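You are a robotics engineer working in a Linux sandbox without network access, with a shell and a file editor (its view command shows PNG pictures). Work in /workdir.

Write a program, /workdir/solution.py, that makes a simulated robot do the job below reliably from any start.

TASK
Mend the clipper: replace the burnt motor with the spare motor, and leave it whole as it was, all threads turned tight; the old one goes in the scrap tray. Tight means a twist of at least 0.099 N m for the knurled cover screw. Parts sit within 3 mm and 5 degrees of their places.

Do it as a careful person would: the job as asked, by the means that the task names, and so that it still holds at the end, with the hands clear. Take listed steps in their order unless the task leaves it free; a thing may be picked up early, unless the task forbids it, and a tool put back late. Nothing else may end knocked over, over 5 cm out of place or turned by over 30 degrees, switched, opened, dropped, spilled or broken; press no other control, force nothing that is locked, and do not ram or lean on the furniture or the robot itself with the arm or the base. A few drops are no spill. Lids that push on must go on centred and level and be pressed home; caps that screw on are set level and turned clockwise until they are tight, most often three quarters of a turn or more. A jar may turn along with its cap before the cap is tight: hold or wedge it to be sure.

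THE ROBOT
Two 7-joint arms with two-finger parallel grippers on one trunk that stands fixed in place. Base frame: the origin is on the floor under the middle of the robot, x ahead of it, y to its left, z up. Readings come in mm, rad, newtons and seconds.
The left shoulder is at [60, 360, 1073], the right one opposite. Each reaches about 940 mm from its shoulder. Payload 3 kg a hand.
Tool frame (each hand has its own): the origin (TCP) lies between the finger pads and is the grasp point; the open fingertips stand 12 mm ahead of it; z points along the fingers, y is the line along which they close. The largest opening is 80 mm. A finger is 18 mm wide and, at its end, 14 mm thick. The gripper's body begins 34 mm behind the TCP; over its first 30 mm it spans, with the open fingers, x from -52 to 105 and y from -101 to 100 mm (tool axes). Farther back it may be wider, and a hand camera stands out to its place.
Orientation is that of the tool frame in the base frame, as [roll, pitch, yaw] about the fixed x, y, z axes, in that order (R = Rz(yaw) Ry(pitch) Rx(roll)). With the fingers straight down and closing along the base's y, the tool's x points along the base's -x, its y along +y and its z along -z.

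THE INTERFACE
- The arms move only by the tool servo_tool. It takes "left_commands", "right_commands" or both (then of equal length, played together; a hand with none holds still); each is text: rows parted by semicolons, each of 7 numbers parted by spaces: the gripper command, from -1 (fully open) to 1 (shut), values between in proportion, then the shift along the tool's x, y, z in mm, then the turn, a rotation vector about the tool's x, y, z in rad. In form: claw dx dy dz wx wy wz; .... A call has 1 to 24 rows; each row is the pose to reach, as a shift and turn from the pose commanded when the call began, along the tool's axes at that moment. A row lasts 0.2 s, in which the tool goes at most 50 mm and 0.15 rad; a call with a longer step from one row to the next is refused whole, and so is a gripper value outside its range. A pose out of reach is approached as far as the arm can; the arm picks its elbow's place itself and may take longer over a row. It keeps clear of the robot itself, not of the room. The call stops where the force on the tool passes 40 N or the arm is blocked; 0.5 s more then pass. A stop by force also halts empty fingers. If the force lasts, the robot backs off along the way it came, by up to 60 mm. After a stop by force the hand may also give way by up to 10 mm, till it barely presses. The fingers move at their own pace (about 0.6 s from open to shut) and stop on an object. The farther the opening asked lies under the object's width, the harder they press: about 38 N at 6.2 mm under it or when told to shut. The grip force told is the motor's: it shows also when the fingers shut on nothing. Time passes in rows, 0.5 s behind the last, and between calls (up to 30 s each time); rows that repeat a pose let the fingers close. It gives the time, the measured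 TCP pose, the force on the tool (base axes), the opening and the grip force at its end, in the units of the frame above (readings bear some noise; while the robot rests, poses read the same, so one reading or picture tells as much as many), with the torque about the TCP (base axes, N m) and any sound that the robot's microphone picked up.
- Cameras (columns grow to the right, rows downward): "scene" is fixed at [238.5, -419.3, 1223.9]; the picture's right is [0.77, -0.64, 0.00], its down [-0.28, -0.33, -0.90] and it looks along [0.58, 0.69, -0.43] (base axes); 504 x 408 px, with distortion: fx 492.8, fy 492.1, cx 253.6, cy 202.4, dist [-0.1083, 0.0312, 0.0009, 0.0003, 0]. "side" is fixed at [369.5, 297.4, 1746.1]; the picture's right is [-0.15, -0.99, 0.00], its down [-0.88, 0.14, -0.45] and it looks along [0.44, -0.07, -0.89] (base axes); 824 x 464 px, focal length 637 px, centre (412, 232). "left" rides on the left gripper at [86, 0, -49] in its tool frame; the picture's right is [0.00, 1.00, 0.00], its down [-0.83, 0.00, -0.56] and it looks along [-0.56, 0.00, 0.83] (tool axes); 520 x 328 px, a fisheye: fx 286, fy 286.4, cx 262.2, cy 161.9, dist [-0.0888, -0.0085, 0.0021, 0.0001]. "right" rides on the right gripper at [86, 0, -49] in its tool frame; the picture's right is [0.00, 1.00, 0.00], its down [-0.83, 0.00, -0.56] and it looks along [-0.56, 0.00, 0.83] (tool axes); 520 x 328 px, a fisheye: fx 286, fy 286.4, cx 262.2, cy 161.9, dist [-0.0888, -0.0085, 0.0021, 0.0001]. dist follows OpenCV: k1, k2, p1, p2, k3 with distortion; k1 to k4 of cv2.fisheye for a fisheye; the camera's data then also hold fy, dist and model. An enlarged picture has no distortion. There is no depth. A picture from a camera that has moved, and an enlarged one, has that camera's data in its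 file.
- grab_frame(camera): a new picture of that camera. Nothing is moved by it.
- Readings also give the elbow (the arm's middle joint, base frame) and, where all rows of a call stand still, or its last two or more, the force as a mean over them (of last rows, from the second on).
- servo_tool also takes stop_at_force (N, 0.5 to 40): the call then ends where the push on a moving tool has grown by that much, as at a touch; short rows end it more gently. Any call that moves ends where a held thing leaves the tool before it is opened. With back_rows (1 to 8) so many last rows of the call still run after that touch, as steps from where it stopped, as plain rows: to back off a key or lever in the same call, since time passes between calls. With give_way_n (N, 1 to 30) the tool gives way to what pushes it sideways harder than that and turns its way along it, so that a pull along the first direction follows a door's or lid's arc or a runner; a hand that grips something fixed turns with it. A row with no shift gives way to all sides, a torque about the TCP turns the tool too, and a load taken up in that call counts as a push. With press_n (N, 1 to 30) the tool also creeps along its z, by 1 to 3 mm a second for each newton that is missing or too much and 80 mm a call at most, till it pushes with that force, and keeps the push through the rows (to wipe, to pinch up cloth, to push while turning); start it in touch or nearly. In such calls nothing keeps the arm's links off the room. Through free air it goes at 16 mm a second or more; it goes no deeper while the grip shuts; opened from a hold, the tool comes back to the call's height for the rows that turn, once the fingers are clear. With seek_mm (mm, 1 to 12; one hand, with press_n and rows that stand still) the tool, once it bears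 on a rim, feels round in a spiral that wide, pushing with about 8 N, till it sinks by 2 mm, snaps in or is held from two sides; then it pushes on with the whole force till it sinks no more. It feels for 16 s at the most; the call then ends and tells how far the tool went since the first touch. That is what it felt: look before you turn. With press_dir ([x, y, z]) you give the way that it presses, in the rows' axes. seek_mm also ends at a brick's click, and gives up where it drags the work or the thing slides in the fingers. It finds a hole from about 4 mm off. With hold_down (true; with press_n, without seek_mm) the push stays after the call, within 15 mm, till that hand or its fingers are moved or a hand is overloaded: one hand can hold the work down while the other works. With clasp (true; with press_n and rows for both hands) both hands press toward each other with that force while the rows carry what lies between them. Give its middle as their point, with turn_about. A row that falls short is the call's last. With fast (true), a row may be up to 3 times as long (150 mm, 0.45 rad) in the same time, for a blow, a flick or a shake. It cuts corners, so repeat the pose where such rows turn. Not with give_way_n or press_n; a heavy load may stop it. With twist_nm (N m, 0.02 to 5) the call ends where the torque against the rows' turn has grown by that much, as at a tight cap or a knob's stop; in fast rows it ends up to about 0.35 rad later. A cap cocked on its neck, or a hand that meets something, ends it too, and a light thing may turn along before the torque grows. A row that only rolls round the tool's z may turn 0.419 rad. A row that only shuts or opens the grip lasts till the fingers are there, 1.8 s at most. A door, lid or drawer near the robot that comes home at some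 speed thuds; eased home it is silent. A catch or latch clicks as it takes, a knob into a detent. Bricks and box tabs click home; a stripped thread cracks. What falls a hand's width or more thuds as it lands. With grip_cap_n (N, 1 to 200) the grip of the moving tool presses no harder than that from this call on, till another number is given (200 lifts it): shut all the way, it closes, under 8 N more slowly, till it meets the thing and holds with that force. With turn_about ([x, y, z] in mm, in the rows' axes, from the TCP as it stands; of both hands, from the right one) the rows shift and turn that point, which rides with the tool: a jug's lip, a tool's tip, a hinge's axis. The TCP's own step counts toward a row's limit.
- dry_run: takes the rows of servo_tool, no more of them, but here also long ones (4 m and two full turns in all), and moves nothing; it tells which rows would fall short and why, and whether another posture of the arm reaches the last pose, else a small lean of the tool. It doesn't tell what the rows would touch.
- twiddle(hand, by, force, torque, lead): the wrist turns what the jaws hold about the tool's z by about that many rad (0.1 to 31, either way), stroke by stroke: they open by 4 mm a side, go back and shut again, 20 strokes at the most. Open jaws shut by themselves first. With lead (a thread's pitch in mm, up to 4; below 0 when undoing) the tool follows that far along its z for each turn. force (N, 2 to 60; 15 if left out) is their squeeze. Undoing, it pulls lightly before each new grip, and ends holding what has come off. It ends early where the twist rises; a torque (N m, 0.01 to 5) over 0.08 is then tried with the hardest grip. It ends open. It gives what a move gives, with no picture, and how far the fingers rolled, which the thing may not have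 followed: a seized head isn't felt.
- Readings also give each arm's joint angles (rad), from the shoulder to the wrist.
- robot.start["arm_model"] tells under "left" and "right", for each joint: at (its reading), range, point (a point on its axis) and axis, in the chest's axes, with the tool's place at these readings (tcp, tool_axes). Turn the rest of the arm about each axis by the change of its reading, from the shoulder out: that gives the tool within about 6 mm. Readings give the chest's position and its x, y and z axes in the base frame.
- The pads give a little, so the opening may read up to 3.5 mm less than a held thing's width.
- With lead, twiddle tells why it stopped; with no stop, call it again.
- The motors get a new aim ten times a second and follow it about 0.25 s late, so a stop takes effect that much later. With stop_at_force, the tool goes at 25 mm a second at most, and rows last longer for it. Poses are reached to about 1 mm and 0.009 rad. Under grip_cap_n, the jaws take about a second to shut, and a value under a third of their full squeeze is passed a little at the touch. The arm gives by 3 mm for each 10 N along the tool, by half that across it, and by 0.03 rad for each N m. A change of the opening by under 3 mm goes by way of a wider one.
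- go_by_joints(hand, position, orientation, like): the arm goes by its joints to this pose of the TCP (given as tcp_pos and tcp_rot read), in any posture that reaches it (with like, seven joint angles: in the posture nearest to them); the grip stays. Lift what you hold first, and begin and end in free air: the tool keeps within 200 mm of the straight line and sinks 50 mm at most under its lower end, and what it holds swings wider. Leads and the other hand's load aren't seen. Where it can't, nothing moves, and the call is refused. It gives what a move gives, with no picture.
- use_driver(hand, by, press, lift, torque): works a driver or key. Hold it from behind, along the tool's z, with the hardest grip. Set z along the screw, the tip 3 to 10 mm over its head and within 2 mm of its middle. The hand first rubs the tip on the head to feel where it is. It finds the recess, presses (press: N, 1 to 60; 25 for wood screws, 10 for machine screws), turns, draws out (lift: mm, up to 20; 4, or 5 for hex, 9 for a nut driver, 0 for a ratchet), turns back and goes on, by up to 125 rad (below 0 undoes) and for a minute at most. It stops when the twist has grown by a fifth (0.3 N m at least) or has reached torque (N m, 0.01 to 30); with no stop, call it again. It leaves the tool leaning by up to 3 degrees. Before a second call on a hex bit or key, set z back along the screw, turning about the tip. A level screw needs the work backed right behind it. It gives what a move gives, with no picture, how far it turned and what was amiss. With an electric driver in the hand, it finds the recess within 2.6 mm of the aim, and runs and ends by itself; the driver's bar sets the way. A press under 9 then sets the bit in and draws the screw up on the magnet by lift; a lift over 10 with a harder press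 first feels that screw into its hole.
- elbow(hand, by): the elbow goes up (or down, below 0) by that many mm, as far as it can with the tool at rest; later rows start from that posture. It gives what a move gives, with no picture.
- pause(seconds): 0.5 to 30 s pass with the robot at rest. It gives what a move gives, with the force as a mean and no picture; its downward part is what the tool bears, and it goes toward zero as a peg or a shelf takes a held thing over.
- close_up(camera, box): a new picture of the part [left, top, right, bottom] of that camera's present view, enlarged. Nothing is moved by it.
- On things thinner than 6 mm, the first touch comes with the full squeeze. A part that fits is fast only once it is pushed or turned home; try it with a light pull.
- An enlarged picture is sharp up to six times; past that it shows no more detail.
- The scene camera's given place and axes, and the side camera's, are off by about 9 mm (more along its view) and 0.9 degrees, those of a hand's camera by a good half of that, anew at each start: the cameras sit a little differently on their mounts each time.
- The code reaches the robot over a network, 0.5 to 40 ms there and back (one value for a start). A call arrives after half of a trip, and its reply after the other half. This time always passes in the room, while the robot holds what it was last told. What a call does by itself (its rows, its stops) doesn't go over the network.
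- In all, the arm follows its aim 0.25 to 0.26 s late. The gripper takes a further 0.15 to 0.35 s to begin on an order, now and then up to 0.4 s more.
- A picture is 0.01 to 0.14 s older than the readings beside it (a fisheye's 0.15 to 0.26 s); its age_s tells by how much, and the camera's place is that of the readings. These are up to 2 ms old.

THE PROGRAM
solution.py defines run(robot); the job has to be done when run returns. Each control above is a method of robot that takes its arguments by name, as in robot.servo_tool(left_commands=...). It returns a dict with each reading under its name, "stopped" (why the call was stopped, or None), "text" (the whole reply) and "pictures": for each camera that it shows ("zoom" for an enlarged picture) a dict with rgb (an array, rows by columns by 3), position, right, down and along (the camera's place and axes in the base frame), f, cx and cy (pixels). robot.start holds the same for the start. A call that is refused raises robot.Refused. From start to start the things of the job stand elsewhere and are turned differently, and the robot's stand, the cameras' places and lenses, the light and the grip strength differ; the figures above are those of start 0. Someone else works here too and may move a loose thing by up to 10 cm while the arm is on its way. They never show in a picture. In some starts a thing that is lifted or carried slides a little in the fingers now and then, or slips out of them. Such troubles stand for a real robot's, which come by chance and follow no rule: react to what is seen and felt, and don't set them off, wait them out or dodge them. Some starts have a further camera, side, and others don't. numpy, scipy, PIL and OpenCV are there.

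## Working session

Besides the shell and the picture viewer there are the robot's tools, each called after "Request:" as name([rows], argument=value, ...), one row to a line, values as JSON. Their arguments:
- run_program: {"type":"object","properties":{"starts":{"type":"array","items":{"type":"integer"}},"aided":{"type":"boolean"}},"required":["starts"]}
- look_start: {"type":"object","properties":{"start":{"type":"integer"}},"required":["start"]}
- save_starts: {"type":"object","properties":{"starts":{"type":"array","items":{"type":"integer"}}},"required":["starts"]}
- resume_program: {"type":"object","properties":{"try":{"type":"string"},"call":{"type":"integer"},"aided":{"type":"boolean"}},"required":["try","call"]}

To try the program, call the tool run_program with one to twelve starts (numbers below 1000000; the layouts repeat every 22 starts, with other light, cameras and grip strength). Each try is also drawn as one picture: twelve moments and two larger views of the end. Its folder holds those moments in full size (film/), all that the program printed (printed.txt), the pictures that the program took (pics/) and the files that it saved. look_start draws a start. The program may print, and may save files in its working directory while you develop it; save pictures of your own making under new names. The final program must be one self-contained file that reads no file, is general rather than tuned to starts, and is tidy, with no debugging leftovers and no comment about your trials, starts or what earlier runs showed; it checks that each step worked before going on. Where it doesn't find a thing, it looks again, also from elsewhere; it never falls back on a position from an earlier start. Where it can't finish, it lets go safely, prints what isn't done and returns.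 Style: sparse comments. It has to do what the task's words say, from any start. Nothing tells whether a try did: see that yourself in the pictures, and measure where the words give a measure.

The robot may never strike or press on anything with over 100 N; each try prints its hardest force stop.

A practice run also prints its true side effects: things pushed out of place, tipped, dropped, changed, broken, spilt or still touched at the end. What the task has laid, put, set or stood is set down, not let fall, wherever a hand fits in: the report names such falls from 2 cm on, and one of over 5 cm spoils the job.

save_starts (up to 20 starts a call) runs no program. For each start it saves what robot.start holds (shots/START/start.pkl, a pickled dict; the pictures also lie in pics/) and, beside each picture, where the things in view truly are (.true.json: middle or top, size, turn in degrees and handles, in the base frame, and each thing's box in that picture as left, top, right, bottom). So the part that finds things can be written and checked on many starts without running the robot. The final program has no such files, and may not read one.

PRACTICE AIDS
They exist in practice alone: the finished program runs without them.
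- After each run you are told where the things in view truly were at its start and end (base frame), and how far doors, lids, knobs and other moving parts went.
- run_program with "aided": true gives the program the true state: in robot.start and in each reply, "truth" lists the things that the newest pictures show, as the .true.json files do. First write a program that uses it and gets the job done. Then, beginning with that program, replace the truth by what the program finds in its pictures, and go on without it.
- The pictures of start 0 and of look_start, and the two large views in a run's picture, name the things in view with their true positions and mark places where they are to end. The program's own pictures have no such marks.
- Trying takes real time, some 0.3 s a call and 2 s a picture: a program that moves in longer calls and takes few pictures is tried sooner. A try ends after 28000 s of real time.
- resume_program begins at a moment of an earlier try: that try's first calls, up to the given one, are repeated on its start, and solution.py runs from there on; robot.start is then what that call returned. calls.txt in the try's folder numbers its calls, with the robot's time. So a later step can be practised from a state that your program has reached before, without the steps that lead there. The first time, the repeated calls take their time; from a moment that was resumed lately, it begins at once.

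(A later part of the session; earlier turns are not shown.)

```bash
cd /workdir && sed -n 760,1130p solution.py
```

```text
        facing = max(pose[:3, 2] @ ray / norm(ray) - 0.3, 0)
        votes += sign * facing * np.log(np.clip(view.texture(patch) / 0.025, 1 / 3, 3))
    return T if votes >= 0 else T @ OVERTURNED


def scorched(views, T):
    """Whether the can of the motor at T is brown rather than bright."""
    pts = moved(T, BURNT.solids[0].inner)[None]
    return np.mean([sample(v.likeness(BROWN) - v.likeness(STEEL), v.project(pts)) for v in views]) > 0.2


def distance(pts, boxes):
    return np.min([np.maximum(lo - pts, pts - hi).max(-1).min(-1) for lo, hi in boxes], axis=0)


class Bench:
    def __init__(self):
        self.z, self.poses, self.card, self.mat, self.wall = None, {}, [], None, np.inf

    def chart(self, views):
        """Maps the free mat, the wall behind it and the instruction card."""
        self.mat = np.zeros(PLAN.shape[:2], bool)
        for view in views:
            self.mat |= from_above(view, view.likeness(MAT), self.z) > 0.4
        self.mat = cv2.morphologyEx(self.mat.astype(np.uint8), cv2.MORPH_CLOSE, np.ones((3, 3))) > 0
        self.mat = np.any(patches(self.mat, 20000), axis=0)
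        self.wall = np.percentile(XS[::-1][self.mat[::-1].argmax(0)][self.mat.any(0)], 80) + 5
        self.card, view = [], views[0]
        bare = from_above(view, view.likeness(MAT) + view.likeness(YELLOW), self.z)
        covered = self.in_sight(view, [TRAY]) & (bare < 0.4)
        card = sum(patches(cv2.morphologyEx(covered.astype(np.uint8), cv2.MORPH_OPEN, np.ones((15, 15))), 4000),
                   np.zeros(self.mat.shape)) > 0
        first = card.argmax(0)
        on_mat = card.any(0) & self.mat[first - 6, np.arange(len(YS))]
        if on_mat.sum() > 40:
            x, y = XS[first[on_mat]], YS[on_mat]
            slope = max(np.arange(-0.4, 0.4, 0.005), key=lambda k: (abs(x - k * y - np.median(x - k * y)) < 2).sum())
            T = flat(np.median(x - slope * y) - CELL, 0, self.z, -np.arctan(slope)) @ frame(R=rot(Y * CARD_LEAN))
            eye, pts = moved(inv(T), view.eye), moved(inv(T), PLAN[card] + Z * self.z)
            pts = pts[pts[:, 0] < 80]
            # Its ends show either as the edges of its face or as those of its foot.
            spans = pts[:, 1], eye[1] + (pts[:, 1] - eye[1]) * eye[0] / (eye[0] - pts[:, 0])
            lo, hi = max(map(np.min, spans)) - CELL, min(map(np.max, spans)) + CELL
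            self.card = [([(np.array([0, lo, -100]), np.array([300, hi, CARD_HEIGHT]))], T)]

    def things(self, skip):
        return [(part.boxes, T) for part, T in self.poses.items() if part not in skip] + self.card

    def clearance(self, pts, skip=()):
        """How far a set of points, or each of several sets, stays from the mat and all things."""
        gaps = [distance(moved(inv(T), pts), boxes) for boxes, T in self.things(skip)]
        return np.min([pts[..., 2].min(-1) - self.z, *gaps], axis=0)

    def to_wall(self, poses, pts):
        return self.wall - max(moved(T, pts)[:, 0].max() for T in poses)

    def room(self, skip):
        """For each cell of the plan, the distance to the nearest thing or the mat's edge."""
        free = self.mat.astype(np.uint8)
        for part, T in self.poses.items():
            if part is not skip:
                corners = moved(T, np.vstack([grid(*zip(*box)) for box in part.boxes]))
                cv2.fillConvexPoly(free, cv2.convexHull(np.column_stack(cells(corners)[::-1]).astype(np.int32)), 0)
        return cv2.distanceTransform(free, cv2.DIST_L2, 5) * CELL

    def around(self, part, p):
        """The things that may hide this part at p."""
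        return [(other.solids[:1] if other is BODY else other.solids, T) for other, T in self.poses.items()
                if other not in (part, TRAY) and norm(p - T[:3, 3]) < 60 + (other.size + part.size) / 2]

    def in_tray(self, p):
        return TRAY in self.poses and (abs(moved(inv(self.poses[TRAY]), p)) < (46, 36, 26)).all()

    def recheck(self, views, part, span=24):
        """Looks for a part near its known pose and notes where it is."""
        T = self.poses[part]
        angles = (0,) if part.turn == 0 or span < 8 else (-6, 0, 6)
        turns = [nudged(T, [0, 0, 0, 0, 0, a], part.middle) for a in angles]
        score, T = match(views, part.solids, turns, span, 1 if span < 8 else 2, self.around(part, T[:3, 3]), keep=2,
                         about=part.middle)
        if score > FAINT:
            self.poses[part] = T
        return score > FAINT

    def refit_clipper(self, views):
        """Notes how the open clipper lies in its jig. The parts that sit in it go along."""
        was = self.poses[BODY]
        others = self.around(BODY, was[:3, 3])
        first = match(views[:1], BODY.solids, [was], 6, 1, others)[1]

        def pose(x):
            return nudged(first, [*x[:3], 0, 0, x[3]])

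        x, score = fit(lambda x: [(v, BODY.solids, pose(x), others) for v in views], (3, 3, 1, 3),
                       (1.5, 1, 0.6, 0.35, 0.25))
        if score > 0.45:
            change = pose(x * (1, 1, 0, 1)) @ inv(was)
            self.poses.update({part: change @ T for part, T in self.poses.items() if self.fitted(part)})
        return score > 0.45

    def fitted(self, part):
        """Whether the part lies in the clipper or on it."""
        return (abs(moved(inv(self.poses[BODY]) @ self.poses[part], part.middle)[:2]) < (110, 30)).all()

    def seated(self, part):
        gaps = [gap(T, self.poses[part]) for T in self.homes(part)]
        return any(off < 2.8 and (turn < 4 * DEG or not part.turn) for off, turn in gaps)

    def threaded(self, part):
        return part is SCREW and self.fitted(part) and self.seated(part)

    def any_way(self, part, p):
        """The poses in which a part may lie flat at p."""
        floor = self.z + 4 * self.in_tray(p)
        return [part.resting(rot(Z * yaw) @ R, *p[:2], floor) for i, R in enumerate(part.rests)
                for yaw in np.arange(0, max(2 * np.pi if i else part.turn, 0.1), min(9 / part.size, 0.18))]

    def homes(self, part):
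        """The poses in which a part sits in the clipper or in its stand."""
        seats = [self.poses[BODY] @ frame(SEATS[part])] if part in SEATS else []
        return seats + [shifted(seats[0], Z * THREAD), shifted(self.poses[STAND], Z * 6)] if part is SCREW else seats

    def possible(self, part, T):
        """Whether a part at T would be clear of the mat and of other things, roughly."""
        return self.clearance(moved(T, [part.middle])) > -5 and moved(T, part.pts)[:, 2].min() > self.z - 3

    def identify(self, views, part, p, any_angle):
        """The best (score, pose) of a part near p, lying flat or in its seat or, if asked, at any angle."""
        others = self.around(part, p)
        guesses = self.any_way(part, p) + [T for T in self.homes(part) if norm(moved(T, part.middle) - p) < 30]
        score, T = match(views, part.solids, guesses, 20, 2, others, keep=5, about=part.middle)
        score *= self.possible(part, T)
        if score < SURE and any_angle:
            other, odd = tumbled(views, part, p, others)
            score, T = (other, odd) if self.possible(part, odd) and other > score + 0.04 else (score, T)
        if part in (BURNT, SPARE) and scorched(views, T) != (part is BURNT):
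            return 0.0, T
        return score, label_up(views, T) if part is SPARE else T

    def coloured_spots(self, views, part, p, reach):
        """The few free points near p round which all views show the part's colour."""
        space, found, sizes = lattice(p - reach, p + reach), [], np.sort(part.hi - part.lo)
        like = uniform_filter(coloured(views, part.solids[0].colour, space), int(sizes[1] / VOXEL / 1.3))
        like *= self.clearance(space[..., None, :]) > sizes[0] / 4
        while like.max() > 0.25 and len(found) < 3:
            found.append(space.reshape(-1, 3)[like.argmax()])
            like[norm(space - found[-1], axis=3) < 30] = 0
        return found

    def in_sight(self, view, skip):
        """The cells of the plan in which this view shows bare mat or a skipped thing, as far as is known."""
        table = np.zeros(self.mat.shape, np.uint8)
        cv2.fillConvexPoly(table, np.int32(cv2.boxPoints(cv2.minAreaRect(cv2.findNonZero(np.uint8(self.mat))))), 1)
        seen = (cv2.erode(table, np.ones((9, 9))) > 0) & view.inside(view.project(PLAN + Z * self.z))
        things = [([block(*zip(lo, hi), weight=0) for lo, hi in boxes], T) for boxes, T in self.things(skip)]
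        seen[seen] = unhidden(PLAN[seen] + Z * self.z, view.eye, things + view.hidden_by)
        return cv2.erode(seen.astype(np.uint8), np.ones((3, 3))) > 0

    def candidates(self, view, part, least):
        """Places that show this part's colour and shape at least that plainly, the likeliest first."""
        skip = [] if part is SCREW else [TRAY]  # the tray's yellow passes for brass
        like = from_above(view, view.likeness(part.solids[0].colour), self.z) * self.in_sight(view, skip)
        blur = 0.4 * np.sqrt(np.prod(part.hi[:2] - part.lo[:2])) / CELL
        (xx, xy), (_, yy) = map(np.gradient, np.gradient(cv2.GaussianBlur(like, (0, 0), blur)))
        peak = -((xx + yy) / 2 + np.hypot((xx - yy) / 2, xy)) * blur ** 2
        found = []
        while len(found) < 3 and peak.max() > least:
            p, strength = PLAN.reshape(-1, 3)[peak.argmax()], peak.max()
            for _ in range(3):
                near = norm(PLAN - p, axis=2) < part.size / 2 + 10
                p = np.average(PLAN[near], 0, like[near] + 1e-6)
            peak[near] = peak.flat[peak.argmax()] = 0
            ray = view.eye - p - Z * self.z
            p = p + Z * self.z + ray / ray[2] * part.middle[2]
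            poses = [part.resting(rot(Z * yaw), *p[:2], self.z) for yaw in np.arange(0, max(part.turn, 0.1), 0.26)]
            found.append((strength * search([view], part.solids, poses, 12, 3)[0][0], p))
        return [p for _, p in sorted(found, key=rank, reverse=True)]


# The job

PARKED = {'left': tool((450, 420, 1060), 0), 'right': tool((450, -420, 1060), 0)}
OVERVIEWS = [tool((x, y, 1080), yaw * DEG)
             for x, y, yaw in ((520, 250, 0), (520, -80, 0), (480, 80, 35), (480, 80, -35))]
HOVER, FINGERTIP = 55, 12.3
TIGHT = 0.14  # the 0.099 N m asked for, and room for the reading's noise
LIFTED_CLIPPER = 1.2  # a load above this means that the whole clipper hangs on the part
AWKWARD = 40  # a plan's cost at which a stop on the mat is worth a thought
PATIENCE = 7200  # seconds
MOTOR_GAP = 2  # the fingers meet the clipper's rim with the motor this far above its seat
OFFSETS = [(0, 0), (1.2, 0), (-1.2, 0), (0, 1.2), (0, -1.2), (2.4, 0), (-2.4, 0), (0, 0)]


def from_the_top(part, grip):
    yaws = np.arange(0, 360, 180 if part.turn else 15) + 90 * grip.axis[0]
    rolls = np.unique(grip.roll * np.array([-1, -0.5, -0.2, 0, 0.2, 0.5, 1]))
    lifts = np.unique(np.linspace(0, grip.lift, 3))
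    for yaw, pitch, roll, lift in grid(yaws, range(-40, 60, 10), rolls, lifts):
        lean = nudged(np.eye(4), [0, 0, 0, 50 * roll * DEG, 0, 0], part.middle)
        cost = abs(pitch) / 2 + abs(roll) + lift * (2 + abs(roll) / 2)
        yield cost, lean @ tool(grip.point + Z * lift, yaw * DEG, pitch * DEG)


def from_any_side(part, grip):
    face = grid(*[np.linspace(-h, h, 7) if h else [0] for h in grip.face])
    rolls = np.unique(np.linspace(-grip.roll, grip.roll, 5))
    for y, angle, roll in itertools.product((grip.axis, -grip.axis), range(0, 360, 10), rolls):
        z = rot(y * angle * DEG) @ (X if y[2] else Z)
        R = rot(X * roll * DEG) @ np.array([np.cross(y, z), y, z]).T
        for back, aside in grid(range(0, 19, 3), (-5, 0, 5)):
            cover = (abs(face @ R + (aside, 0, back)) < (8.5, 20, 11)).all(1).mean()
            if cover > 0.2:
                yield (60 - 35 * cover + abs(roll) / 4 + abs(aside) + back / 2,
                       frame(grip.point - R @ (aside, 0, back), R))


@functools.cache
def askew(part):
    """Like grasps, for fingers that come down at an angle to the part."""
    return sorted(((cost + abs(skew), grasp, replace(grip, skew=skew, play=10 + 0.6 * abs(skew)))
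                   for cost, grasp, grip in grasps(part) if grip.width < 50 and grip.play > 5
                   for skew in (-20, -10, 10, 20)), key=rank)


@functools.cache
def grasps(part):
    """(cost, the tool's pose in the part's frame, grip), the plainest first."""
    found = [(grip.cost + cost, grasp, grip) for grip in part.grips
             for cost, grasp in (from_any_side if grip.face else from_the_top)(part, grip)
             if distance(moved(grasp, HAND_POINTS), part.boxes) > 5
             and (part is not CLAMP or distance(moved(grasp, finger_points(grip.width + 3)), part.boxes) > 1)]
    narrow = [(cost + 30, grasp, replace(grip, play=5)) for cost, grasp, grip in found]
    return sorted(found + narrow, key=rank)


class Job:
    def __init__(self, robot):
        self.robot, self.bench = robot, Bench()
        self.left, self.right = self.arms = Arm(robot, 'left'), Arm(robot, 'right')
        self.spoilt = []  # tool poses at which something went wrong
        self.knocks = self.doubts = 0

    # Getting about

    def margin(self, arm, poses, floor=0):
        """The hand's least distance from all things and from a level floor mm over the mat."""
        if self.bench.z is None:
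            return np.inf
        pts = arm.points()
        pts = np.array([moved(T, pts) for T in poses])
        return min(self.bench.clearance(pts).min(), pts[..., 2].min() - self.bench.z - floor)

    def park(self, arm):
        if gap(arm.pose, PARKED[arm.side])[0] > 20:
            self.cross(arm, PARKED[arm.side])
        if arm.wound_up:
            arm.unwind(PARKED[arm.side])

    def travel(self, arm, goal):
        if arm.reply['time_s'] > PATIENCE:
            raise Stuck('there were too many setbacks')
        for other in self.arms:
            if other is not arm or arm.wound_up:
                self.park(other)
        self.cross(arm, goal)

    def cross(self, arm, goal):
        """Goes up, over and down, as low and as straight as keeps the hand and its load clear of everything."""
        start = arm.aim = arm.pose
        back = max(15 - self.bench.to_wall(arm.line(start, goal, 12), arm.points()), 0)
        for height in np.arange(min(start[2, 3], goal[2, 3]), 1150, 5):
            A, B = (shifted(T, Z * max(height - T[2, 3], 0)) for T in (start, goal))
            way = [A, A, shifted(A, -X * back), shifted(B, -X * back), B, B] if back else [A, A, B, B]
            if self.margin(arm, arm.path(way, 12), 20) > 14:
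                break
        why = arm.follow([*way, goal], 22 if arm.part else 45)
        self.check_hold(arm)
        if why:
            self.spoilt += [goal] * 3
            self.knocks += 1
            raise (Stuck if self.knocks > 3 else Setback)(f'the {arm.side} arm was stopped on its way: {why}')

    def failures(self, T):
        return sum(off < 25 and turn < 0.25 for off, turn in (gap(T, S) for S in self.spoilt))

    def look(self, arm, p, half, distance, yaw=0, pitch=0):
        """A picture of p from about the given side, leaning as much as reach demands."""
        axis = np.cross(p - SHOULDER[arm.side], Z)
        for lean, more in grid(range(0, 56, 7), (0, 40, 80)):
            T = frame(p, rot(axis / norm(axis) * lean * DEG)) @ aimed_at(0 * Z, yaw * DEG, pitch * DEG, distance + more)
            if (arm.reaches(T) and arm.spare_reach(T) > 10 and not self.failures(T)
                    and min(self.margin(arm, [T]), self.bench.to_wall([T], arm.points())) > 18):
                self.travel(arm, T)
                return arm.photo(p, half) if half else arm.photo()

    def look_round(self, p, half, distance):
        """Yields pictures of p from one side after another."""
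        sides = (0, 0), (-90, 15), (-150, 0), (70, 10)
        return filter(None, (self.look(self.left, p, half, distance, *side) for side in sides))

    # Finding things

    def overview(self, T):
        self.travel(self.left, T)
        return self.left.photo()

    def survey(self):
        bench, views, best = self.bench, [], (0.0, None)
        for T in OVERVIEWS:
            views.append(self.overview(T))
            if len(views) == 1:
                learn_mat_hue(views[0])
            best = max(best, spot_clipper(views[-1]), key=rank)
            if len(views) > 1 and best[0] > 0.45:
                break
        if best[0] < 0.3:
            raise Stuck('the clipper was not found')
        self.place_clipper(best[1], views)
        close = []
        for side in ((250, 0, 0), (140, 60, 0), (170, 0, -20), (140, -90, 22), (210, -90, -10), (160, -160, 0)):
            self.place_clipper(self.learn_camera(self.left, side, close, (30, 30, 30, 30))[1], views)
        level = shifted(bench.poses[BODY], Z * (self.feel_mat() - bench.z))
        score, body = calibrate(close, level, (30, 30, 0.05, 30))
        if score < 0.4:
            raise Stuck('the left camera does not show the clipper well enough')
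        self.place_clipper(body, views)
        for part in (STAND, SPARE, TRAY):
            self.hunt(part, views)
        close = []
        for side in ((300, 60, -12), (260, 0, -12), (280, 110, -5), (170, 50, 0)):
            score, _ = self.learn_camera(self.right, side, close, (0.1, 0.1, 0.1, 0.1))
        if score < 0.4:
            raise Stuck('the right camera does not show the clipper well enough')

    def place_clipper(self, T, views):
        self.bench.z = T[2, 3]
        self.bench.poses.update({BODY: T, **{part: T @ frame(SEATS[part]) for part in (COVER, SCREW)}})
        self.bench.chart(views)

    def learn_camera(self, arm, side, views, play):
        """Adds a picture of the closed clipper to the views and calibrates the hand's camera on them."""
        body = self.bench.poses[BODY]
        view = self.look(arm, moved(body, (-2, 0, 52)), 55, *side)
        if view:
            views.append(view)
            if not arm.mat_hue.any():
                learn_mat_hue(arm.photo())
        return calibrate(views, body, play) if views else (0.0, body)

    def feel_mat(self):
        """The mat's height by the touch of the fingertips."""
        bench, arm = self.bench, self.left
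        far = norm(PLAN - bench.poses[BODY][:3, 3] * (1, 1, 0) - (-90, 150, 0), axis=2)
        spot = PLAN.reshape(-1, 3)[np.argmax(np.minimum(bench.room(None), 60) - far / 10)] + Z * (bench.z + FINGERTIP)
        arm.opening = 26
        self.travel(arm, tool(spot + Z * HOVER, heading(bench.poses[BODY])))
        T = tool(spot + Z * 9, heading(bench.poses[BODY]))
        arm.lower(T, 4, 4) or arm.settle(T, 0.5)
        touched = arm.lower(shifted(T, -Z * 18), 3, 1)
        height = arm.pose[2, 3] - FINGERTIP
        arm.rise(HOVER)
        if not touched or abs(height - bench.z) > 6:
            raise Setback('the mat is not felt where it was seen')
        return height

    def examine(self, part, p):
        """Looks closely for a part near p, and once more round a doubtful find. Returns (score, pose)."""
        bench, best = self.bench, (0.0, None)
        for _ in range(2):
            sides = self.look_round(p, part.size / 2 + 25, 130 + part.size)
            views = list(itertools.islice(sides, 2))
```

```bash
cd /workdir && sed -n 1130,1450p solution.py
```

```text
            views = list(itertools.islice(sides, 2))
            score, T = bench.identify(views, part, p, False) if views else best
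            if views and part.grips and score < SURE:
                spots = bench.coloured_spots(views, part, p, 30)
                score, T = bench.identify(views + list(sides), part, spots[0], True) if spots else best
            best = max(best, (score, T), key=rank)
            if not FAINT < score < SURE or norm(moved(T, part.middle) - p) < 12:
                break
            p = moved(T, part.middle)
        return best

    def hunt(self, part, views=()):
        """Finds a part whose place is not known: on the mat, in the tray, on the clipper or in its stand."""
        bench, tried, finds = self.bench, [], [(FAINT if self.doubts < 2 else LIKELY, None)]
        last = bench.poses.pop(part, None)

        def near(p):
            tried.append(p)
            if sum(norm(p - q) < 20 for q in tried) < 3:
                finds.append(self.examine(part, p))
            return finds[-1][0] > LIKELY

        def on_bench(view, least=0.015):
            return view and any(map(near, bench.candidates(view, part, least)[:2]))

        def where_it_was():
            p = moved(last, part.middle)
            return (bench.clearance(moved(last, part.skin)) < 3 and near(p)
                    or on_bench(self.look(self.left, np.r_[p[:2], bench.z], None, 260), 0.025))

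        def at_work():
            if any(near(moved(T, part.middle)) for T in bench.homes(part)):
                return True
            body = bench.poses[BODY]
            p, reach = moved(body, (0, 0, 32)), abs(body[:3, :3]) @ (125, 60, 25)
            wide = list(itertools.islice(self.look_round(p, 115, 220), 3))
            return wide and any(map(near, bench.coloured_spots(wide, part, p, reach)))

        if not (any(map(on_bench, views)) or last is not None and (where_it_was() or part.grips and at_work())):
            any(on_bench(self.overview(T)) for T in OVERVIEWS)
        score, T = max(finds, key=rank)
        if T is None:
            raise Stuck(f'the {part.name} was not found')
        self.doubts += score < LIKELY
        if last is not None and part.turn == np.pi:
            T = min(T, T @ frame(R=rot(Z * np.pi)), key=lambda T: gap(T, last)[1])
        bench.poses[part] = T

    def confirm(self, part):
        """Sees whether a part still lies where it did, and finds it again if not."""
        was = self.bench.poses[part]
        view = self.look(self.left, moved(was, part.middle), part.size / 2 + 30, 130 + part.size)
        if not (view and self.bench.recheck([view], part) and gap(was, self.bench.poses[part])[0] < 8):
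            self.hunt(part)

    def inspect(self):
        """Looks at the open clipper from its side and from its end."""
        for sides in (((0, 5), (-90, 10)), ((40, 0), (-60, -10))):
            p = moved(self.bench.poses[BODY], (-15, 0, 25))
            views = [view for side in sides if (view := self.look(self.left, p, 90, 175, *side))]
            if views and self.bench.refit_clipper(views):
                return views
        raise Stuck('the open clipper is not seen where it was')

    # Places: lists of (cost, pose), the best first

    def seat(self, part):
        T = self.bench.poses[BODY] @ frame(SEATS[part])
        return self.alike(part, shifted(T, Z * {SCREW: THREAD, SPARE: MOTOR_GAP}.get(part, 0)))

    def stand(self, part):
        return self.alike(part, shifted(self.bench.poses[STAND], Z * 6))

    @staticmethod
    def alike(part, T):
        return [(0, T @ frame(R=rot(Z * yaw * DEG))) for yaw in range(0, 360, 360 if part.turn else 15)]

    def tray(self, part):
        found, tray = [], self.bench.poses[TRAY]
        for extra, R in ((0, np.eye(3)), (25, self.where(part)[:3, :3])):
            for x, y, yaw in grid((-14, 0, 14), (-10, 0, 10), range(0, 360, 15)):
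                T = part.resting(rot(Z * yaw * DEG) @ R, x, y, 4)
                if (abs(moved(T, part.pts)[:, :2]) < (44, 34)).all():
                    found.append((extra + np.hypot(x, y) / 2, tray @ T))
        return sorted(found, key=rank)

    def on_mat(self, part, near, arm, ways):
        """Free places round the point near, from which that arm can take the part again."""
        bench, found = self.bench, []
        room = bench.room(part)
        spots = PLAN[::6, ::6][room[::6, ::6] > 30]
        far = norm((spots - near)[:, :2], axis=1) / 15
        far += np.maximum(norm((spots - SHOULDER[arm.side])[:, :2], axis=1) - 760, 0)
        for (extra, R), turn in itertools.product(ways, range(-150, 181, 30)):
            T = part.resting(rot(Z * (heading(bench.poses[BODY]) + turn * DEG)) @ R, 0, 0, bench.z)
            free = room[cells(spots[:, None] + moved(T, part.skin))].min(1)
            cost = far + np.maximum(42 - free, 0) / 2 + np.where(free > 22, 0, np.inf)
            # A part that lies on its side is easiest to right with its top toward the robot.
            cost += extra + (20 * T[0, 2] if extra else abs(turn) / 15)
            found += [(cost[i], shifted(T, spots[i])) for i in np.argsort(cost)[:3 if extra else 20]]
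        return sorted((f for f in found if f[0] < np.inf), key=rank)

    def mat(self, part):
        return self.on_mat(part, self.bench.poses[BODY][:3, 3] + (-90, 210, 0), self.left, [(0, np.eye(3))])

    def between(self, part):
        """Places where a part can wait for another grasp or the other hand, as nearly upright as may be."""
        poses, R = self.bench.poses, self.where(part)[:3, :3]
        taker = self.right if part is BURNT and poses[TRAY][1, 3] < 0 else self.left
        length = np.eye(3)[np.argmax((part.hi - part.lo)[:2])]
        axes = [np.cross(R[2], Z) / np.sin(tilt(R))] if abs(R[2, 2]) < 0.9 else [length, -length]
        least = np.pi / 2 * (part is SCREW)
        leans = np.arange(least, max(tilt(R) - 0.2, least + 0.1), 0.2)
        ways = [(100 * lean, rot(axis * lean)) for lean in leans for axis in axes] + [(400, R)]
        return self.on_mat(part, poses[BODY][:3, 3] * (1, 0, 0) - (100, 0, 0), taker, ways)

    # Planning

    @property
    def holder(self):
        return next((arm for arm in self.arms if arm.part), None)

    def where(self, part):
        return self.holder.pose @ inv(self.holder.grasp) if self.holder else self.bench.poses[part]

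    def effort(self, arm, part, T, grip, overlap=0):
        """How awkward the tool pose T is for taking or leaving the part. overlap is how far the hand may reach
        into the rough outlines of other things."""
        if T[2, 2] > -0.45 or moved(T, finger_points(grip.width))[:, 2].min() < self.bench.z + 1.8:
            return np.inf
        way = T, shifted(T, Z * 40), T @ frame(-Z * HOVER)
        if not all(map(arm.reaches, way)):
            return np.inf
        fingers = self.bench.clearance(moved(T, finger_points(grip.width + grip.play)), [part])
        hand = min(self.bench.clearance(np.vstack([moved(S, HAND_POINTS) for S in way[::2]]), [part]),
                   self.bench.to_wall(way, HAND_POINTS))
        if min(fingers, hand) < -overlap:
            return np.inf
        return (3 * max(10 - hand, 0) - 20 * min(fingers, hand, 0) + max(15 - arm.spare_reach(T), 0)
                + 2 * abs(arm.split(T)[2]) + 20 * (1 + T[2, 2]) + 15 * self.failures(T))

    def onset(self, part, grasp, grip):
        """The tool's pose for taking the part where it lies."""
        T = self.bench.poses[part]
        return (nudged(T, [0, 0, 0, 0, 0, 50 * grip.skew * DEG], grip.point) if grip.skew else T) @ grasp

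    def plan(self, part, goals, arms, choice=grasps, overlap=0):
        """The cheapest (arm, grasp, grip, goal) that takes the part to one of the goals, and its cost."""
        best, least, holder = None, np.inf, self.holder
        ups = np.array([goal[2] for _, goal in goals]).reshape(-1, 4)
        for arm in arms:
            options = [(0, arm.grasp, arm.grip)] if arm is holder else [] if holder else choice(part)
            for cost, grasp, grip in options:
                cost += 10 * (arm is self.right)
                if cost < least and not holder:
                    cost += self.effort(arm, part, self.onset(part, grasp, grip), grip, overlap)
                if cost >= least:
                    continue
                hand = moved(grasp, np.vstack([HAND_POINTS, finger_points(grip.width)]))
                above_mat = (ups[:, :3] @ hand.T).min(1) + ups[:, 3] > self.bench.z + 1.8
                for i in np.flatnonzero(above_mat & (ups @ grasp[:, 2] < -0.45)):
                    extra, goal = goals[i]
                    if cost + extra >= least:
                        break
                    total = cost + extra + self.effort(arm, part, goal @ grasp, grip)
                    if total < least:
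                        best, least = (arm, grasp, grip, goal), total
        return best, least

    def next_carry(self, part, place, detour):
        """The place to go to next, and the plan for it. detour is what a stop on the mat is reckoned to cost."""
        free = [self.left] if not self.holder and self.bench.fitted(part) else self.arms
        plan, cost = self.plan(part, place(part), free if place == self.tray else [self.left])
        if cost > 2 * detour:
            other, first = self.plan(part, self.between(part), free)
            if first + detour < cost:
                return self.between, other
        if not plan and not self.holder and not self.bench.fitted(part):
            place, (plan, _) = self.between, self.plan(part, self.between(part), free, askew)
        if not plan and not self.holder:
            if self.shove(part):
                self.hunt(part)
                raise Setback('it had to be pushed clear')
            place, (plan, _) = self.between, self.plan(part, self.between(part), free, overlap=6)
        if not plan:
            raise Stuck(f'no way to carry the {part.name} was found')
        return place, plan

    def shoves(self, arm, part):
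        """Yields (merit, first tool pose, last tool pose) of straight pushes with the shut fingers."""
        bench, T = self.bench, self.bench.poses[part]
        skin, middle, room = moved(T, part.skin), moved(T, part.middle), bench.room(part)
        hand = np.vstack([HAND_POINTS, finger_points(0)])

        def ease(pts):
            far = min(norm((pts.mean(0) - shoulder)[:2]) for shoulder in SHOULDER.values())
            return min(room[cells(pts)].min(), 45) - max(far - 810, 0)

        least = min(bench.clearance(skin + Z * 2, [part]), 1) - 1
        heights = np.arange(3, min(np.ptp(skin[:, 2]) - 2, 13), 4.5)
        pushes = grid(range(0, 360, 15), range(0, 360, 90), range(-36, 37, 18), heights, (0, -7, 7))
        for way, turn, pitch, height, aside in pushes:
            yaw = heading(bench.poses[BODY]) + way * DEG
            d, first = rot(Z * yaw) @ X, tool(0 * Z, yaw + turn * DEG, pitch * DEG)
            tips = moved(first, finger_points(0))
            reach = (tips[tips[:, 2] < tips[:, 2].min() + np.ptp(skin[:, 2])] @ d).max()
            first[:3, 3] = middle + d * (((skin - middle) @ d).min() - reach - 4) + np.cross(Z, d) * aside
            first[2, 3] = skin[:, 2].min() + height - tips[:, 2].min()
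            for length in range(0, 200, 10):
                last, there = shifted(first, d * length), skin + d * max(length - 4, 0)
                if not (arm.reaches(last) and arm.reaches(shifted(last, Z * 40)) and bench.to_wall([last], hand) > 0
                        and bench.clearance(moved(last, hand), [part]) > 1
                        and bench.clearance(there + Z * 2, [part]) > least):
                    break
                gain = ease(there) - ease(skin)
                if gain > 5:
                    cost = length / 10 + abs(pitch) / 5 + height / 3 + abs(aside) + 25 * self.failures(first)
                    yield gain - cost, first, last

    def shove(self, part):
        """Pushes a part that cannot be taken where it lies toward the open mat, if there is a way."""
        for arm in self.arms:
            _, first, last = max(self.shoves(arm, part), key=rank, default=(0, None, None))
            if first is not None:
                self.spoilt.append(first)
                arm.opening = 0
                self.travel(arm, shifted(first, Z * 30))
                arm.settle(shifted(first, Z * 30))
                if not arm.lower(first, 3, 2):
                    self.bench.poses[part] = shifted(self.bench.poses[part], (last - first)[:3, 3])
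                    arm.lower(last, 4, 4)
                arm.rise(40)
                arm.opening = 60
                return True

    def may_stay(self, part, place):
        """Whether a part on its way to a place has come to lie there, or somewhere that does as well."""
        bench = self.bench
        if place == self.tray:
            return bench.in_tray(moved(bench.poses[part], part.middle))
        return not bench.fitted(part) if place == self.stand else bench.threaded(part)

    def bring(self, part, place):
        """Takes a part to a place, by way of the mat if one grasp will not do, and tries afresh after setbacks."""
        bench, detour = self.bench, AWKWARD / 2
        self.spoilt = []
        for _ in range(25):
            try:
                if not self.holder:
                    if part not in bench.poses:
                        self.hunt(part)
                    if self.may_stay(part, place):
                        return
                    if bench.threaded(part):
                        self.unscrew()
                way, (arm, grasp, grip, goal) = self.next_carry(part, place, detour)
                if not arm.part:
                    self.pick(arm, part, grasp, grip)
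                self.put(arm, goal, way)
                if way == place:
                    return
                detour += AWKWARD
            except Misfit as setback:
                print(f'{part.name}: {setback}')
                detour = -1000
            except Setback as setback:
                print(f'{part.name}: {setback}')
            if detour < 0 and not self.holder:
                detour = 2 * AWKWARD
                if place == self.seat:
                    self.inspect()
        raise Stuck(f'the {part.name} could not be put in its place')

    # Taking and leaving

    def check_hold(self, arm):
        if arm.part and arm.width < arm.grip.width - 7:
            part, arm.part = arm.part, None
            self.bench.poses[part] = arm.pose @ inv(arm.grasp)
            arm.jaws(60)
            self.hunt(part)
            raise Setback('it slipped from the fingers')

    def check_grasp(self, arm):
        """Sees how far the part has slid down in the fingers, and tells whether it is seen."""
        part = arm.part
        view = arm.photo(moved(self.where(part), part.middle), part.size / 2 + 18)
        view.hidden_by.pop()
        self.check_hold(arm)
        T = self.where(part)
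        score, seen = match([view], part.solids, [shifted(T, -Z * 4)], 9, 1, (), (Z,), ())
        if score > 0.4 and gap(seen, T)[0] > 1.6:
            arm.grasp = inv(seen) @ arm.pose
        return score > 0.4

    def back_off(self, arm, part, T, why):
        """Gives up a grasp at the tool pose T and looks at the part afresh."""
        self.spoilt.append(T)
        arm.go(arm.aim @ frame(-Z * HOVER))
        self.hunt(part)
        raise Setback(why)

    def take_hold(self, arm, part, grip):
        """Shuts the fingers on the part; its pose in the hand follows from the readings."""
        arm.jaws(0)
        if not grip.width - 5.5 < arm.width < grip.width + 2.5:
            arm.jaws(grip.width + grip.play)
            self.back_off(arm, part, arm.pose, 'the fingers did not close on it as they should')
        arm.part, arm.grasp, arm.grip = part, inv(self.bench.poses.pop(part)) @ arm.pose, grip

    def pick(self, arm, part, held, grip):
        bench, fitted = self.bench, self.bench.fitted(part)
        was = bench.poses[part]
        grasp = inv(was) @ self.onset(part, held, grip)
        arm.opening = max(grip.width + grip.play, 36)
        self.travel(arm, was @ grasp @ frame(-Z * HOVER))
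        if not bench.recheck([arm.photo(moved(was, part.middle), part.size / 2 + 25)], part, 5 if fitted else 24):
            self.spoilt.append(was @ grasp)
            self.hunt(part)
            raise Setback('it was not where it had been')
        if gap(was, bench.poses[part])[0] > 8 or (part.turn and gap(was, bench.poses[part])[1] > 0.15):
```

```bash
cd /workdir && sed -n 1450,1721p solution.py; cat src/x_log.py; cat lg
```

```text
        if gap(was, bench.poses[part])[0] > 8 or (part.turn and gap(was, bench.poses[part])[1] > 0.15):
            raise Setback('it has moved')
        T = bench.poses[part] @ grasp if part.turn else shifted(was @ grasp, (bench.poses[part] - was)[:3, 3])
        arm.opening, above = grip.width + grip.play, T @ frame(-Z * 24)
        arm.go(above)
        arm.settle(above, min(grip.play / 12, 1))
        if gap(arm.pose, above)[0] > 3:
            self.back_off(arm, part, T, 'the hand does not get to it')
        if not (arm.lower(T @ frame(-Z * 5), 4, 4) or arm.lower(T, 4, 1.3)):
            arm.settle(T, 0.8)
        elif gap(arm.pose, T)[0] > 3:
            self.back_off(arm, part, T, 'the fingers met something on their way down')
        self.take_hold(arm, part, grip)
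        centred = (inv(grasp) @ arm.grasp)[:3, 3] * (1, 0, 1) if part.turn else (inv(T) @ arm.pose)[2, 3] * Z
        arm.grasp = held @ frame(centred)
        if fitted:
            self.draw_out(arm)
        arm.rise(20, 7)
        self.check_hold(arm)

    def draw_out(self, arm):
        """Lifts a part off its seat. If it snaps in, a slight twist braces the clipper in its jig."""
        start = arm.aim
        for way in (0, 1, -1, 1, -1)[arm.part is CLAMP:]:
            for _ in range(6 * abs(way)):
                arm.go(frame(arm.aim[:3, 3], rot(Z * way * 0.015) @ arm.aim[:3, :3]))
                if abs(arm.read('moment')[2]) > 0.5:
                    break
            arm.rise(8, 0.7 if way else 2)
            arm.go(shifted(start, Z * 9))
            if arm.load() < LIFTED_CLIPPER:
                return
            arm.go(start, 2)
        self.let_go(arm)
        raise Setback('it does not come off the clipper')

    def let_go(self, arm):
        self.bench.poses[arm.part], arm.part = self.where(arm.part), None
        arm.jaws(arm.grip.width + arm.grip.play)
        arm.go(arm.aim @ frame(-Z * HOVER), 15)

    def height(self, arm, goal):
        """How far the held part is above its goal."""
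        return (moved(self.where(arm.part), arm.part.middle) - moved(goal, arm.part.middle))[2]

    def insert(self, arm, goal):
        part = arm.part
        seated = 1.8 if part is SCREW else 2.4
        for offset in OFFSETS[:3 if part is SCREW else None]:
            T = goal @ frame((*offset, 0)) @ arm.grasp
            above = shifted(T, Z * (14 if part is COVER else 11))
            arm.go(above, 5)
            arm.settle(above, 0.5)
            arm.lower(shifted(T, -Z * 6))
            self.check_hold(arm)
            if part is SCREW and self.height(arm, goal) > seated:
                arm.seek()
            elif part is not SCREW and self.height(arm, goal) < 3:
                arm.lower(shifted(arm.aim, -Z * 5), 6, 1)
            self.check_hold(arm)
            if self.height(arm, goal) > seated:
                self.check_grasp(arm)
            if self.height(arm, goal) < seated:
                return
            arm.rise(above[2, 3] - arm.aim[2, 3], 4)
        arm.rise(20)
        raise (Setback if part is SCREW else Misfit)('it does not go down into its place')

    def set_down(self, arm, goal):
        arm.lower(shifted(goal, Z * 10) @ arm.grasp, 4, 4) or arm.lower(shifted(goal, -Z * 8) @ arm.grasp)
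        self.check_hold(arm)
        allowed = 5 if self.height(arm, goal) < 5 or self.check_grasp(arm) else 11
        if self.height(arm, goal) > allowed:
            self.spoilt += [goal @ arm.grasp] * 3
            arm.rise(35)
            for other, T in list(self.bench.poses.items()):
                if not self.bench.fitted(other) and gap(T, goal)[0] < 130 + (other.size + arm.part.size) / 2:
                    self.confirm(other)
            raise Setback('something is in its way')

    def put(self, arm, goal, place):
        bench, part, snug = self.bench, arm.part, place in (self.seat, self.stand)
        self.travel(arm, shifted(goal, Z * 30) @ arm.grasp)
        if gap(arm.pose, shifted(goal, Z * 30) @ arm.grasp)[0] > 8:
            self.spoilt.append(goal @ arm.grasp)
            raise Misfit('the hand does not get to its place')
        if place == self.tray:
            was = bench.poses[TRAY]
            if not bench.recheck([arm.photo(was[:3, 3], 85)], TRAY):
                self.hunt(TRAY)
                raise Setback('the tray was not where it had been')
            if gap(was, bench.poses[TRAY])[0] > 4 or gap(was, bench.poses[TRAY])[1] > 0.1:
                raise Setback('the tray has moved')
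        if snug:
            self.check_grasp(arm)
            self.insert(arm, goal)
        else:
            self.set_down(arm, goal)
        self.let_go(arm)
        bench.poses[part] = goal = shifted(goal, -Z * MOTOR_GAP * (snug and part is SPARE))
        view = arm.photo(moved(goal, part.middle), part.size / 2 + 25)
        seen = tilt(goal) < 0.01 and bench.recheck([view], part, 6 if snug else 16)
        if not seen or place == self.seat and not bench.seated(part):
            self.hunt(part)
            raise Setback('it is not seen upright in its place')

    # The screw

    def over_screw(self):
        """Sets the open fingers round the screw's head. Returns the grip point and the free range of yaw."""
        bench, arm = self.bench, self.left
        p = moved(bench.poses[SCREW], SCREW.grips[0].point)
        yaws = np.arange(-150, 111, 5) * DEG
        room = np.array([bench.clearance(moved(T, HAND_POINTS), [SCREW]) if arm.reaches(T) else -99
                         for T in (tool(p, yaw) for yaw in yaws)])
        _, i, n = max((min(room[i:i + n + 1].min(), 15) + n / 2 - abs(yaws[i + n // 2]), i, n)
                      for n in range(12, 29, 2) for i in range(len(yaws) - n))
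        if room[i:i + n + 1].min() < 0:
            raise Stuck('the hand has no room to turn the screw')
        arm.opening = 32
        self.travel(arm, tool(p + Z * HOVER, yaws[i + n // 2]))
        if not bench.recheck([arm.photo(p - Z * 10, 30)], SCREW, 6):
            self.hunt(SCREW)
            raise Setback('the screw was not where it had been')
        p = moved(bench.poses[SCREW], SCREW.grips[0].point)
        T = tool(p, yaws[i + n // 2])
        arm.go(shifted(T, Z * 15))
        arm.settle(shifted(T, Z * 15), 0.8)
        if arm.lower(T, 4, 4) and gap(arm.pose, T)[0] > 3:
            self.back_off(arm, SCREW, T, 'the fingers met something on their way down to the screw')
        return p, yaws[i], yaws[i + n]

    def leave_screw(self):
        self.left.jaws(32)
        self.left.rise(HOVER)

    def stroke(self, p, start, end, opening, **options):
        """Rolls the open hand to start, grips and turns toward end along the thread. Returns the angle turned."""
        arm = self.left

        def roll(opening, a, b, rise, **options):
            first, n = arm.aim, int(abs(b - a) / 0.38) + 1
            rows = [shifted(first, Z * rise * k / n) @ frame(R=rot(-Z * (b - a) * k / n)) for k in range(n + 1)]
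            return arm.play([(opening, T) for T in rows], **options)

        roll(26, arm.split(arm.aim)[1], start, 0)
        if gap(arm.pose, tool(p, start))[0] > 0.9:
            arm.settle(tool(p, start), 0.7)
        why = roll(opening, start, end, (end - start) / (2 * np.pi) * PITCH, **options)
        if not 11 < arm.width < 18:
            self.leave_screw()
            raise Setback("the screw's head is not between the fingers")
        return arm.split(arm.pose)[1] - start, why

    def unscrew(self):
        arm = self.left
        p, low, high = self.over_screw()
        depth = np.clip((self.seat(SCREW)[0][1] - self.bench.poses[SCREW])[2, 3], 0, THREAD)
        turns, enough = 0.0, depth / PITCH + 0.4
        while turns < 12:
            angle, _ = self.stroke(p + Z * min(turns * PITCH, depth), low, high, 0)
            turns += max(angle, 0.3) / (2 * np.pi)
            if turns > enough:
                start = arm.aim
                arm.rise(4, 2)
                if arm.load() < LIFTED_CLIPPER:
                    self.bench.poses[SCREW] = frame(arm.pose[:3, 3] - SCREW.grips[0].point)
                    self.take_hold(arm, SCREW, SCREW.grips[0])
                    arm.rise(20, 7)
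                    return
                arm.go(start, 2)
                enough = turns + 0.7
        self.leave_screw()
        raise Stuck('the screw does not come out')

    def tighten(self):
        """Sets the screw in and turns it down, until it has borne the full twist twice in a row."""
        self.bring(SCREW, self.seat)
        arm = self.left
        p, low, high = self.over_screw()
        turns, proofs = 0.0, 0
        while turns < 10 and proofs < 2:
            here = p - Z * min(turns * PITCH, THREAD)
            if not proofs:
                angle, why = self.stroke(here, high, low, 11, twist_nm=0.06)
                turns += max(-angle, 0.3) / (2 * np.pi)
            if proofs or why and turns > 4:
                arm.jaws(26)
                arm.go(tool(here, high))
                arm.settle(tool(here, high), 0.6)
                arm.reply = self.robot.twiddle(hand=arm.side, by=1.0, force=30, torque=TIGHT, lead=PITCH)
                arm.aim, arm.opening = arm.pose, 26
                proofs = proofs + 1 if 'torque' in (arm.reply['stopped'] or '') else 0
        self.leave_screw()
        if proofs < 2:
            raise Stuck('the screw does not come tight')

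    # The steps

    def take_off_cover(self):
        self.bring(COVER, self.mat)
        for part in (BURNT, YOKE, CLAMP):
            self.bench.poses[part] = self.bench.poses[BODY] @ frame(SEATS[part])

    def sits(self, part, views):
        """Whether a part is seen in its seat. One that should be there and is not gets looked for."""
        bench = self.bench
        if bench.fitted(part) and not (bench.seated(part) and bench.recheck(views, part, 2) and bench.seated(part)):
            self.hunt(part)
        return bench.seated(part)

    def fit_inside(self):
        """Fits the spare motor, the yoke and the clamp in turn, until all three are seen in their seats."""
        for _ in range(8):
            for part in set(INNER) - set(self.bench.poses):
                self.hunt(part)
            views = self.inspect()
            todo = list(itertools.dropwhile(lambda part: self.sits(part, views), INNER))
            if not todo:
                return
            for later in filter(self.bench.fitted, todo[:0:-1]):
                self.bring(later, self.mat)
            self.bring(todo[0], self.seat)
        raise Stuck('the parts do not stay in their seats')

    def check_scrap(self):
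        self.confirm(TRAY)
        self.confirm(BURNT)
        self.bring(BURNT, self.tray)

    def steps(self):
        def carry(part, place):
            return functools.partial(self.bring, part, place)

        return [('find the parts', self.survey),
                ('undo the screw and put it in its stand', carry(SCREW, self.stand)),
                ('take off the cover', self.take_off_cover),
                ('look into the clipper', self.inspect),
                ('take out the clamp', carry(CLAMP, self.mat)),
                ('take out the yoke', carry(YOKE, self.mat)),
                ('put the burnt motor in the scrap tray', carry(BURNT, self.tray)),
                ('fit the spare motor, the yoke and the clamp', self.fit_inside),
                ('put on the cover', carry(COVER, self.seat)),
                ('set the screw in and tighten it', self.tighten),
                ('see that the burnt motor is in the scrap tray', self.check_scrap)]

    def clear_hands(self):
        """Sets down what is still held and parks both hands."""
        if self.holder:
            self.holder.lower(shifted(self.holder.pose, -Z * 300), 3, 4)
            self.let_go(self.holder)
        for arm in self.arms:
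            self.park(arm)


def run(robot):
    job = Job(robot)
    steps, setbacks = job.steps(), 0
    while steps:
        try:
            steps[0][1]()
            steps, setbacks = steps[1:], 0
        except Exception as trouble:
            print(f'{steps[0][0]}: {trouble}')
            setbacks += 1
            if not isinstance(trouble, (Setback, robot.Refused)) or setbacks > 2:
                break
    try:
        job.clear_hands()
    except Exception as trouble:
        print(f'park the hands: {trouble}')
    print('Not done: ' + '; '.join(name for name, _ in steps) if steps else 'The clipper is mended.')


# ---- development logging ----
import pickle, time, sys, os, traceback
np.set_printoptions(precision=2, suppress=True, linewidth=170)
LOG = dict(call=0, t=0.0, truth={}, n=0, job=None)
PARTS = (SCREW, COVER, CLAMP, YOKE, BURNT, SPARE, STAND, TRAY, BODY)
TRUE_NAME = {SCREW: 'knurled cover screw', COVER: 'clipper cover', CLAMP: 'motor clamp', YOKE: 'drive yoke', BURNT: 'burnt motor', SPARE: 'spare motor', STAND: 'screw stand', TRAY: 'scrap tray', BODY: 'hair clipper body'}
import builtins
def say(*a):
    with open('log.txt', 'a') as f: builtins.print(f"[{LOG['call']:4d} {LOG['t']:4.0f}]", *a, file=f)
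def print(*a):
    say('PRINT', *a); builtins.print(f"[{LOG['call']}]", *[str(x)[:200] for x in a], flush=True)
class Proxy:
    def __init__(s, robot):
        s._r, s.start, s.Refused = robot, robot.start, robot.Refused
    def __getattr__(s, name):
        def call(**kw):
            r = getattr(s._r, name)(**kw)
            LOG['call'] += 1; LOG['t'] = r.get('time_s', LOG['t'])
            if r.get('pictures'): LOG['truth'] = {t['name']: t for t in r.get('truth', [])}
            side = 'right' if 'right_commands' in kw or kw.get('hand') == 'right' else 'left'
            if r.get('stopped') or r.get('heard'):
                say('   !', side, np.array(r[side + '_tcp_pos']), 'w', r[side + '_gripper_width'], (r.get('stopped') or '')[:110], '| heard ' + str(r['heard']) if r.get('heard') else '', r.get('fingers rolled', ''))
            j = r.get(side + '_joint angles')
            if j is not None and abs(j[4]) > 1.3 and name != 'pause' and not r.get('pictures', {}).get('zoom'): say('   j', side, np.array(j), name)
            for line in r.get('text', '').split('\n'):
                if 'short' in line or 'out of reach' in line: say('   ?', line[:200])
            return r
        return call
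def true_text(part):
    t = LOG['truth'].get(TRUE_NAME[part])
    return f"true {t.get('centre', t.get('top'))} {t.get('yaw')} tilt {t.get('tilt')}" if t else ''
_match, _calibrate, _photo, _load = match, calibrate, Arm.photo, Arm.load
def match(views, solids, poses, span, step, others=(), *a, **kw):
    t0 = time.process_time(); view = views[-1]
    score, T = _match(views, solids, poses, span, step, others, *a, **kw)
    part = next((p for p in PARTS if p.solids is solids), None)
    if part:
        d = (moved(T, part.middle) - moved(poses[0], part.middle))
        say(f"   see {sys._getframe(1).f_code.co_name} {part.name} {score:.2f} at {moved(T, part.middle + X * (0.6 if part is BODY else 0))} yaw {heading(T) / DEG:.1f} tilt {tilt(T) / DEG:.1f} {true_text(part)} ({time.process_time() - t0:.1f}s) pic {view.call}")
        name = lambda s: next((p.name for p in PARTS if p.solids is s), None)
        with open('matches.pkl', 'ab') as f:
            pickle.dump(dict(call=view.call, calls=[v.call for v in views], a=a, part=part.name, poses=poses[:20], span=span, step=step, others=[(name(s), P) for s, P in others], kw=kw, score=score, T=T, who=sys._getframe(1).f_code.co_name, truth=LOG['truth'].get(TRUE_NAME[part])), f)
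    return score, T
def calibrate(views, T, loose):
    score, T = _calibrate(views, T, loose)
    say(f'   cal {len(views)} {score:.2f} {T[:3, 3]} {heading(T) / DEG:.1f} mount {views[0].mount} {true_text(BODY)}')
    return score, T
def photo(self, p=None, half=None):
    v = _photo(self, p, half); v.call = LOG['call']
    with open('views.pkl', 'ab') as f:
        pickle.dump(dict(call=v.call, side=self.side, pic={k: x for k, x in v.pic.items() if k != 'rgb'}, mount=self.mount.copy(), hue=self.mat_hue.copy(), width=self.width, pose=self.pose, truth=LOG['truth'], held=(self.part.name, self.grasp) if self.part else None), f)
    return v
def load(self):
    w = _load(self); say(f'   load {w:.2f}'); return w
Arm.photo, Arm.load = photo, load
_identify = Bench.identify
def identify(self, views, part, p, any_angle):
    with open('finds.pkl', 'ab') as f:
        pickle.dump(dict(calls=[v.call for v in views], part=part.name, p=p, any_angle=any_angle, z=self.z, poses={q.name: T for q, T in self.poses.items()}, truth=LOG['truth'].get(TRUE_NAME[part])), f)
    return _identify(self, views, part, p, any_angle)
Bench.identify = identify
_spots = Bench.coloured_spots
def coloured_spots(self, views, part, p, reach):
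    lo, hi = p - reach, p + reach
    r = _spots(self, views, part, p, reach); say('   spots', *r, true_text(part), [v.call for v in views])
    with open('spots.pkl', 'ab') as f:
        pickle.dump(dict(calls=[v.call for v in views], part=part.name, lo=lo, hi=hi, poses={q.name: T for q, T in LOG['job'].bench.poses.items()}, truth=LOG['truth'].get(TRUE_NAME[part])), f)
    return r
Bench.coloured_spots = coloured_spots
_label = label_up
def label_up(views, T):
    r = _label(views, T); say('   label', 'kept' if r is T else 'FLIPPED', f'tilt {tilt(r) / DEG:.0f}', true_text(SPARE)); return r
_refit = Bench.refit_clipper
def refit(self, views):
    ok = _refit(self, views); T = self.poses[BODY]; say('   refit', ok, T[:3, 3], f'{heading(T) / DEG:.1f}', true_text(BODY), [v.call for v in views]); return ok
Bench.refit_clipper = refit
def traced(name, text):
    inner = getattr(Job, name)
    def outer(self, *a, **k):
        LOG['job'] = self
        if text: say(name, text(self, *a, **k))
        t0 = time.process_time(); g0 = a[0].grasp if name == 'check_grasp' else None
        r = inner(self, *a, **k)
        if name == 'plan':
            if r[0]:
                q = r[0]; T = q[3] @ q[1]; lean, yaw, _ = q[0].split(T)
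                say(f'plan {a[0].name} {r[1]:.0f}: {q[0].side} grasp {q[1][:3, 3]} lean {norm(lean) / DEG:.0f} yaw {yaw / DEG:.0f} goal {q[3][:3, 3]} {heading(q[3]) / DEG:.0f} spare {q[0].spare_reach(T):.0f} hand {self.bench.clearance(moved(T, HAND_POINTS), [a[0]]):.0f} ({time.process_time() - t0:.1f}s)')
            else: say('plan', a[0].name, 'none', f'({time.process_time() - t0:.1f}s)')
        if name == 'over_screw': say('   arc', r[0], round(r[1] / DEG), round(r[2] / DEG))
        if name == 'check_grasp' and a[0].part and a[0].grasp is not g0: say('   slid; grasp now', a[0].grasp[:3, 3], 'w', a[0].width)
        if name == 'feel_mat': say('   mat felt', r, 'seen', self.bench.z, 'at', self.left.pose[:3, 3])
        if name == 'take_hold': say('   holds w', a[0].width, 'grip', a[0].read('gripper_force'), 'at', a[0].pose[:3, 3])
        if name == 'survey':
            for (box,), C in self.bench.card: say('   card', moved(C, [0, box[0][1], 0]), moved(C, [0, box[1][1], 0]))
            pickle.dump((self.bench.z, {p.name: T for p, T in self.bench.poses.items()}, self.bench.card, self.bench.mat), open('bench.pkl', 'wb'))
        return r
    setattr(Job, name, outer)
for n in ('plan', 'over_screw', 'take_hold', 'survey', 'check_grasp', 'feel_mat'): traced(n, None)
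traced('hunt', lambda s, p, *a, **k: p.name); traced('pick', lambda s, a, p, *r: f'{a.side} {p.name}'); traced('put', lambda s, a, g, pl: f'{a.part.name} {pl.__name__} tcp {(g @ a.grasp)[:3, 3]}')
traced('shove', lambda s, p: p.name); traced('unscrew', lambda s: ''); traced('tighten', lambda s: '')
_run = run
def run(robot):
    try: _run(Proxy(robot))
    except Exception: say(traceback.format_exc()); builtins.print('CRASH', traceback.format_exc()[-400:])
    say('end')
#!/bin/sh
# lg run start from to : compact log
sed -e 's/stopped in row [0-9]* (\(left\|right\) hand): the force on the tool changed.*asked[^|]*/touch /; s/stopped in row [0-9]* (\(left\|right\) hand): //; s/  */ /g; s/\[ /[/g; s/ \]/]/g; s/ ([0-9.]*s)//' /workdir/runs/$1_start$2/log.txt | awk -v a=${3:-0} -v b=${4:-99999} '{n=substr($1,2)+0} n>=a && n<=b' | cut -c1-${5:-190}
```

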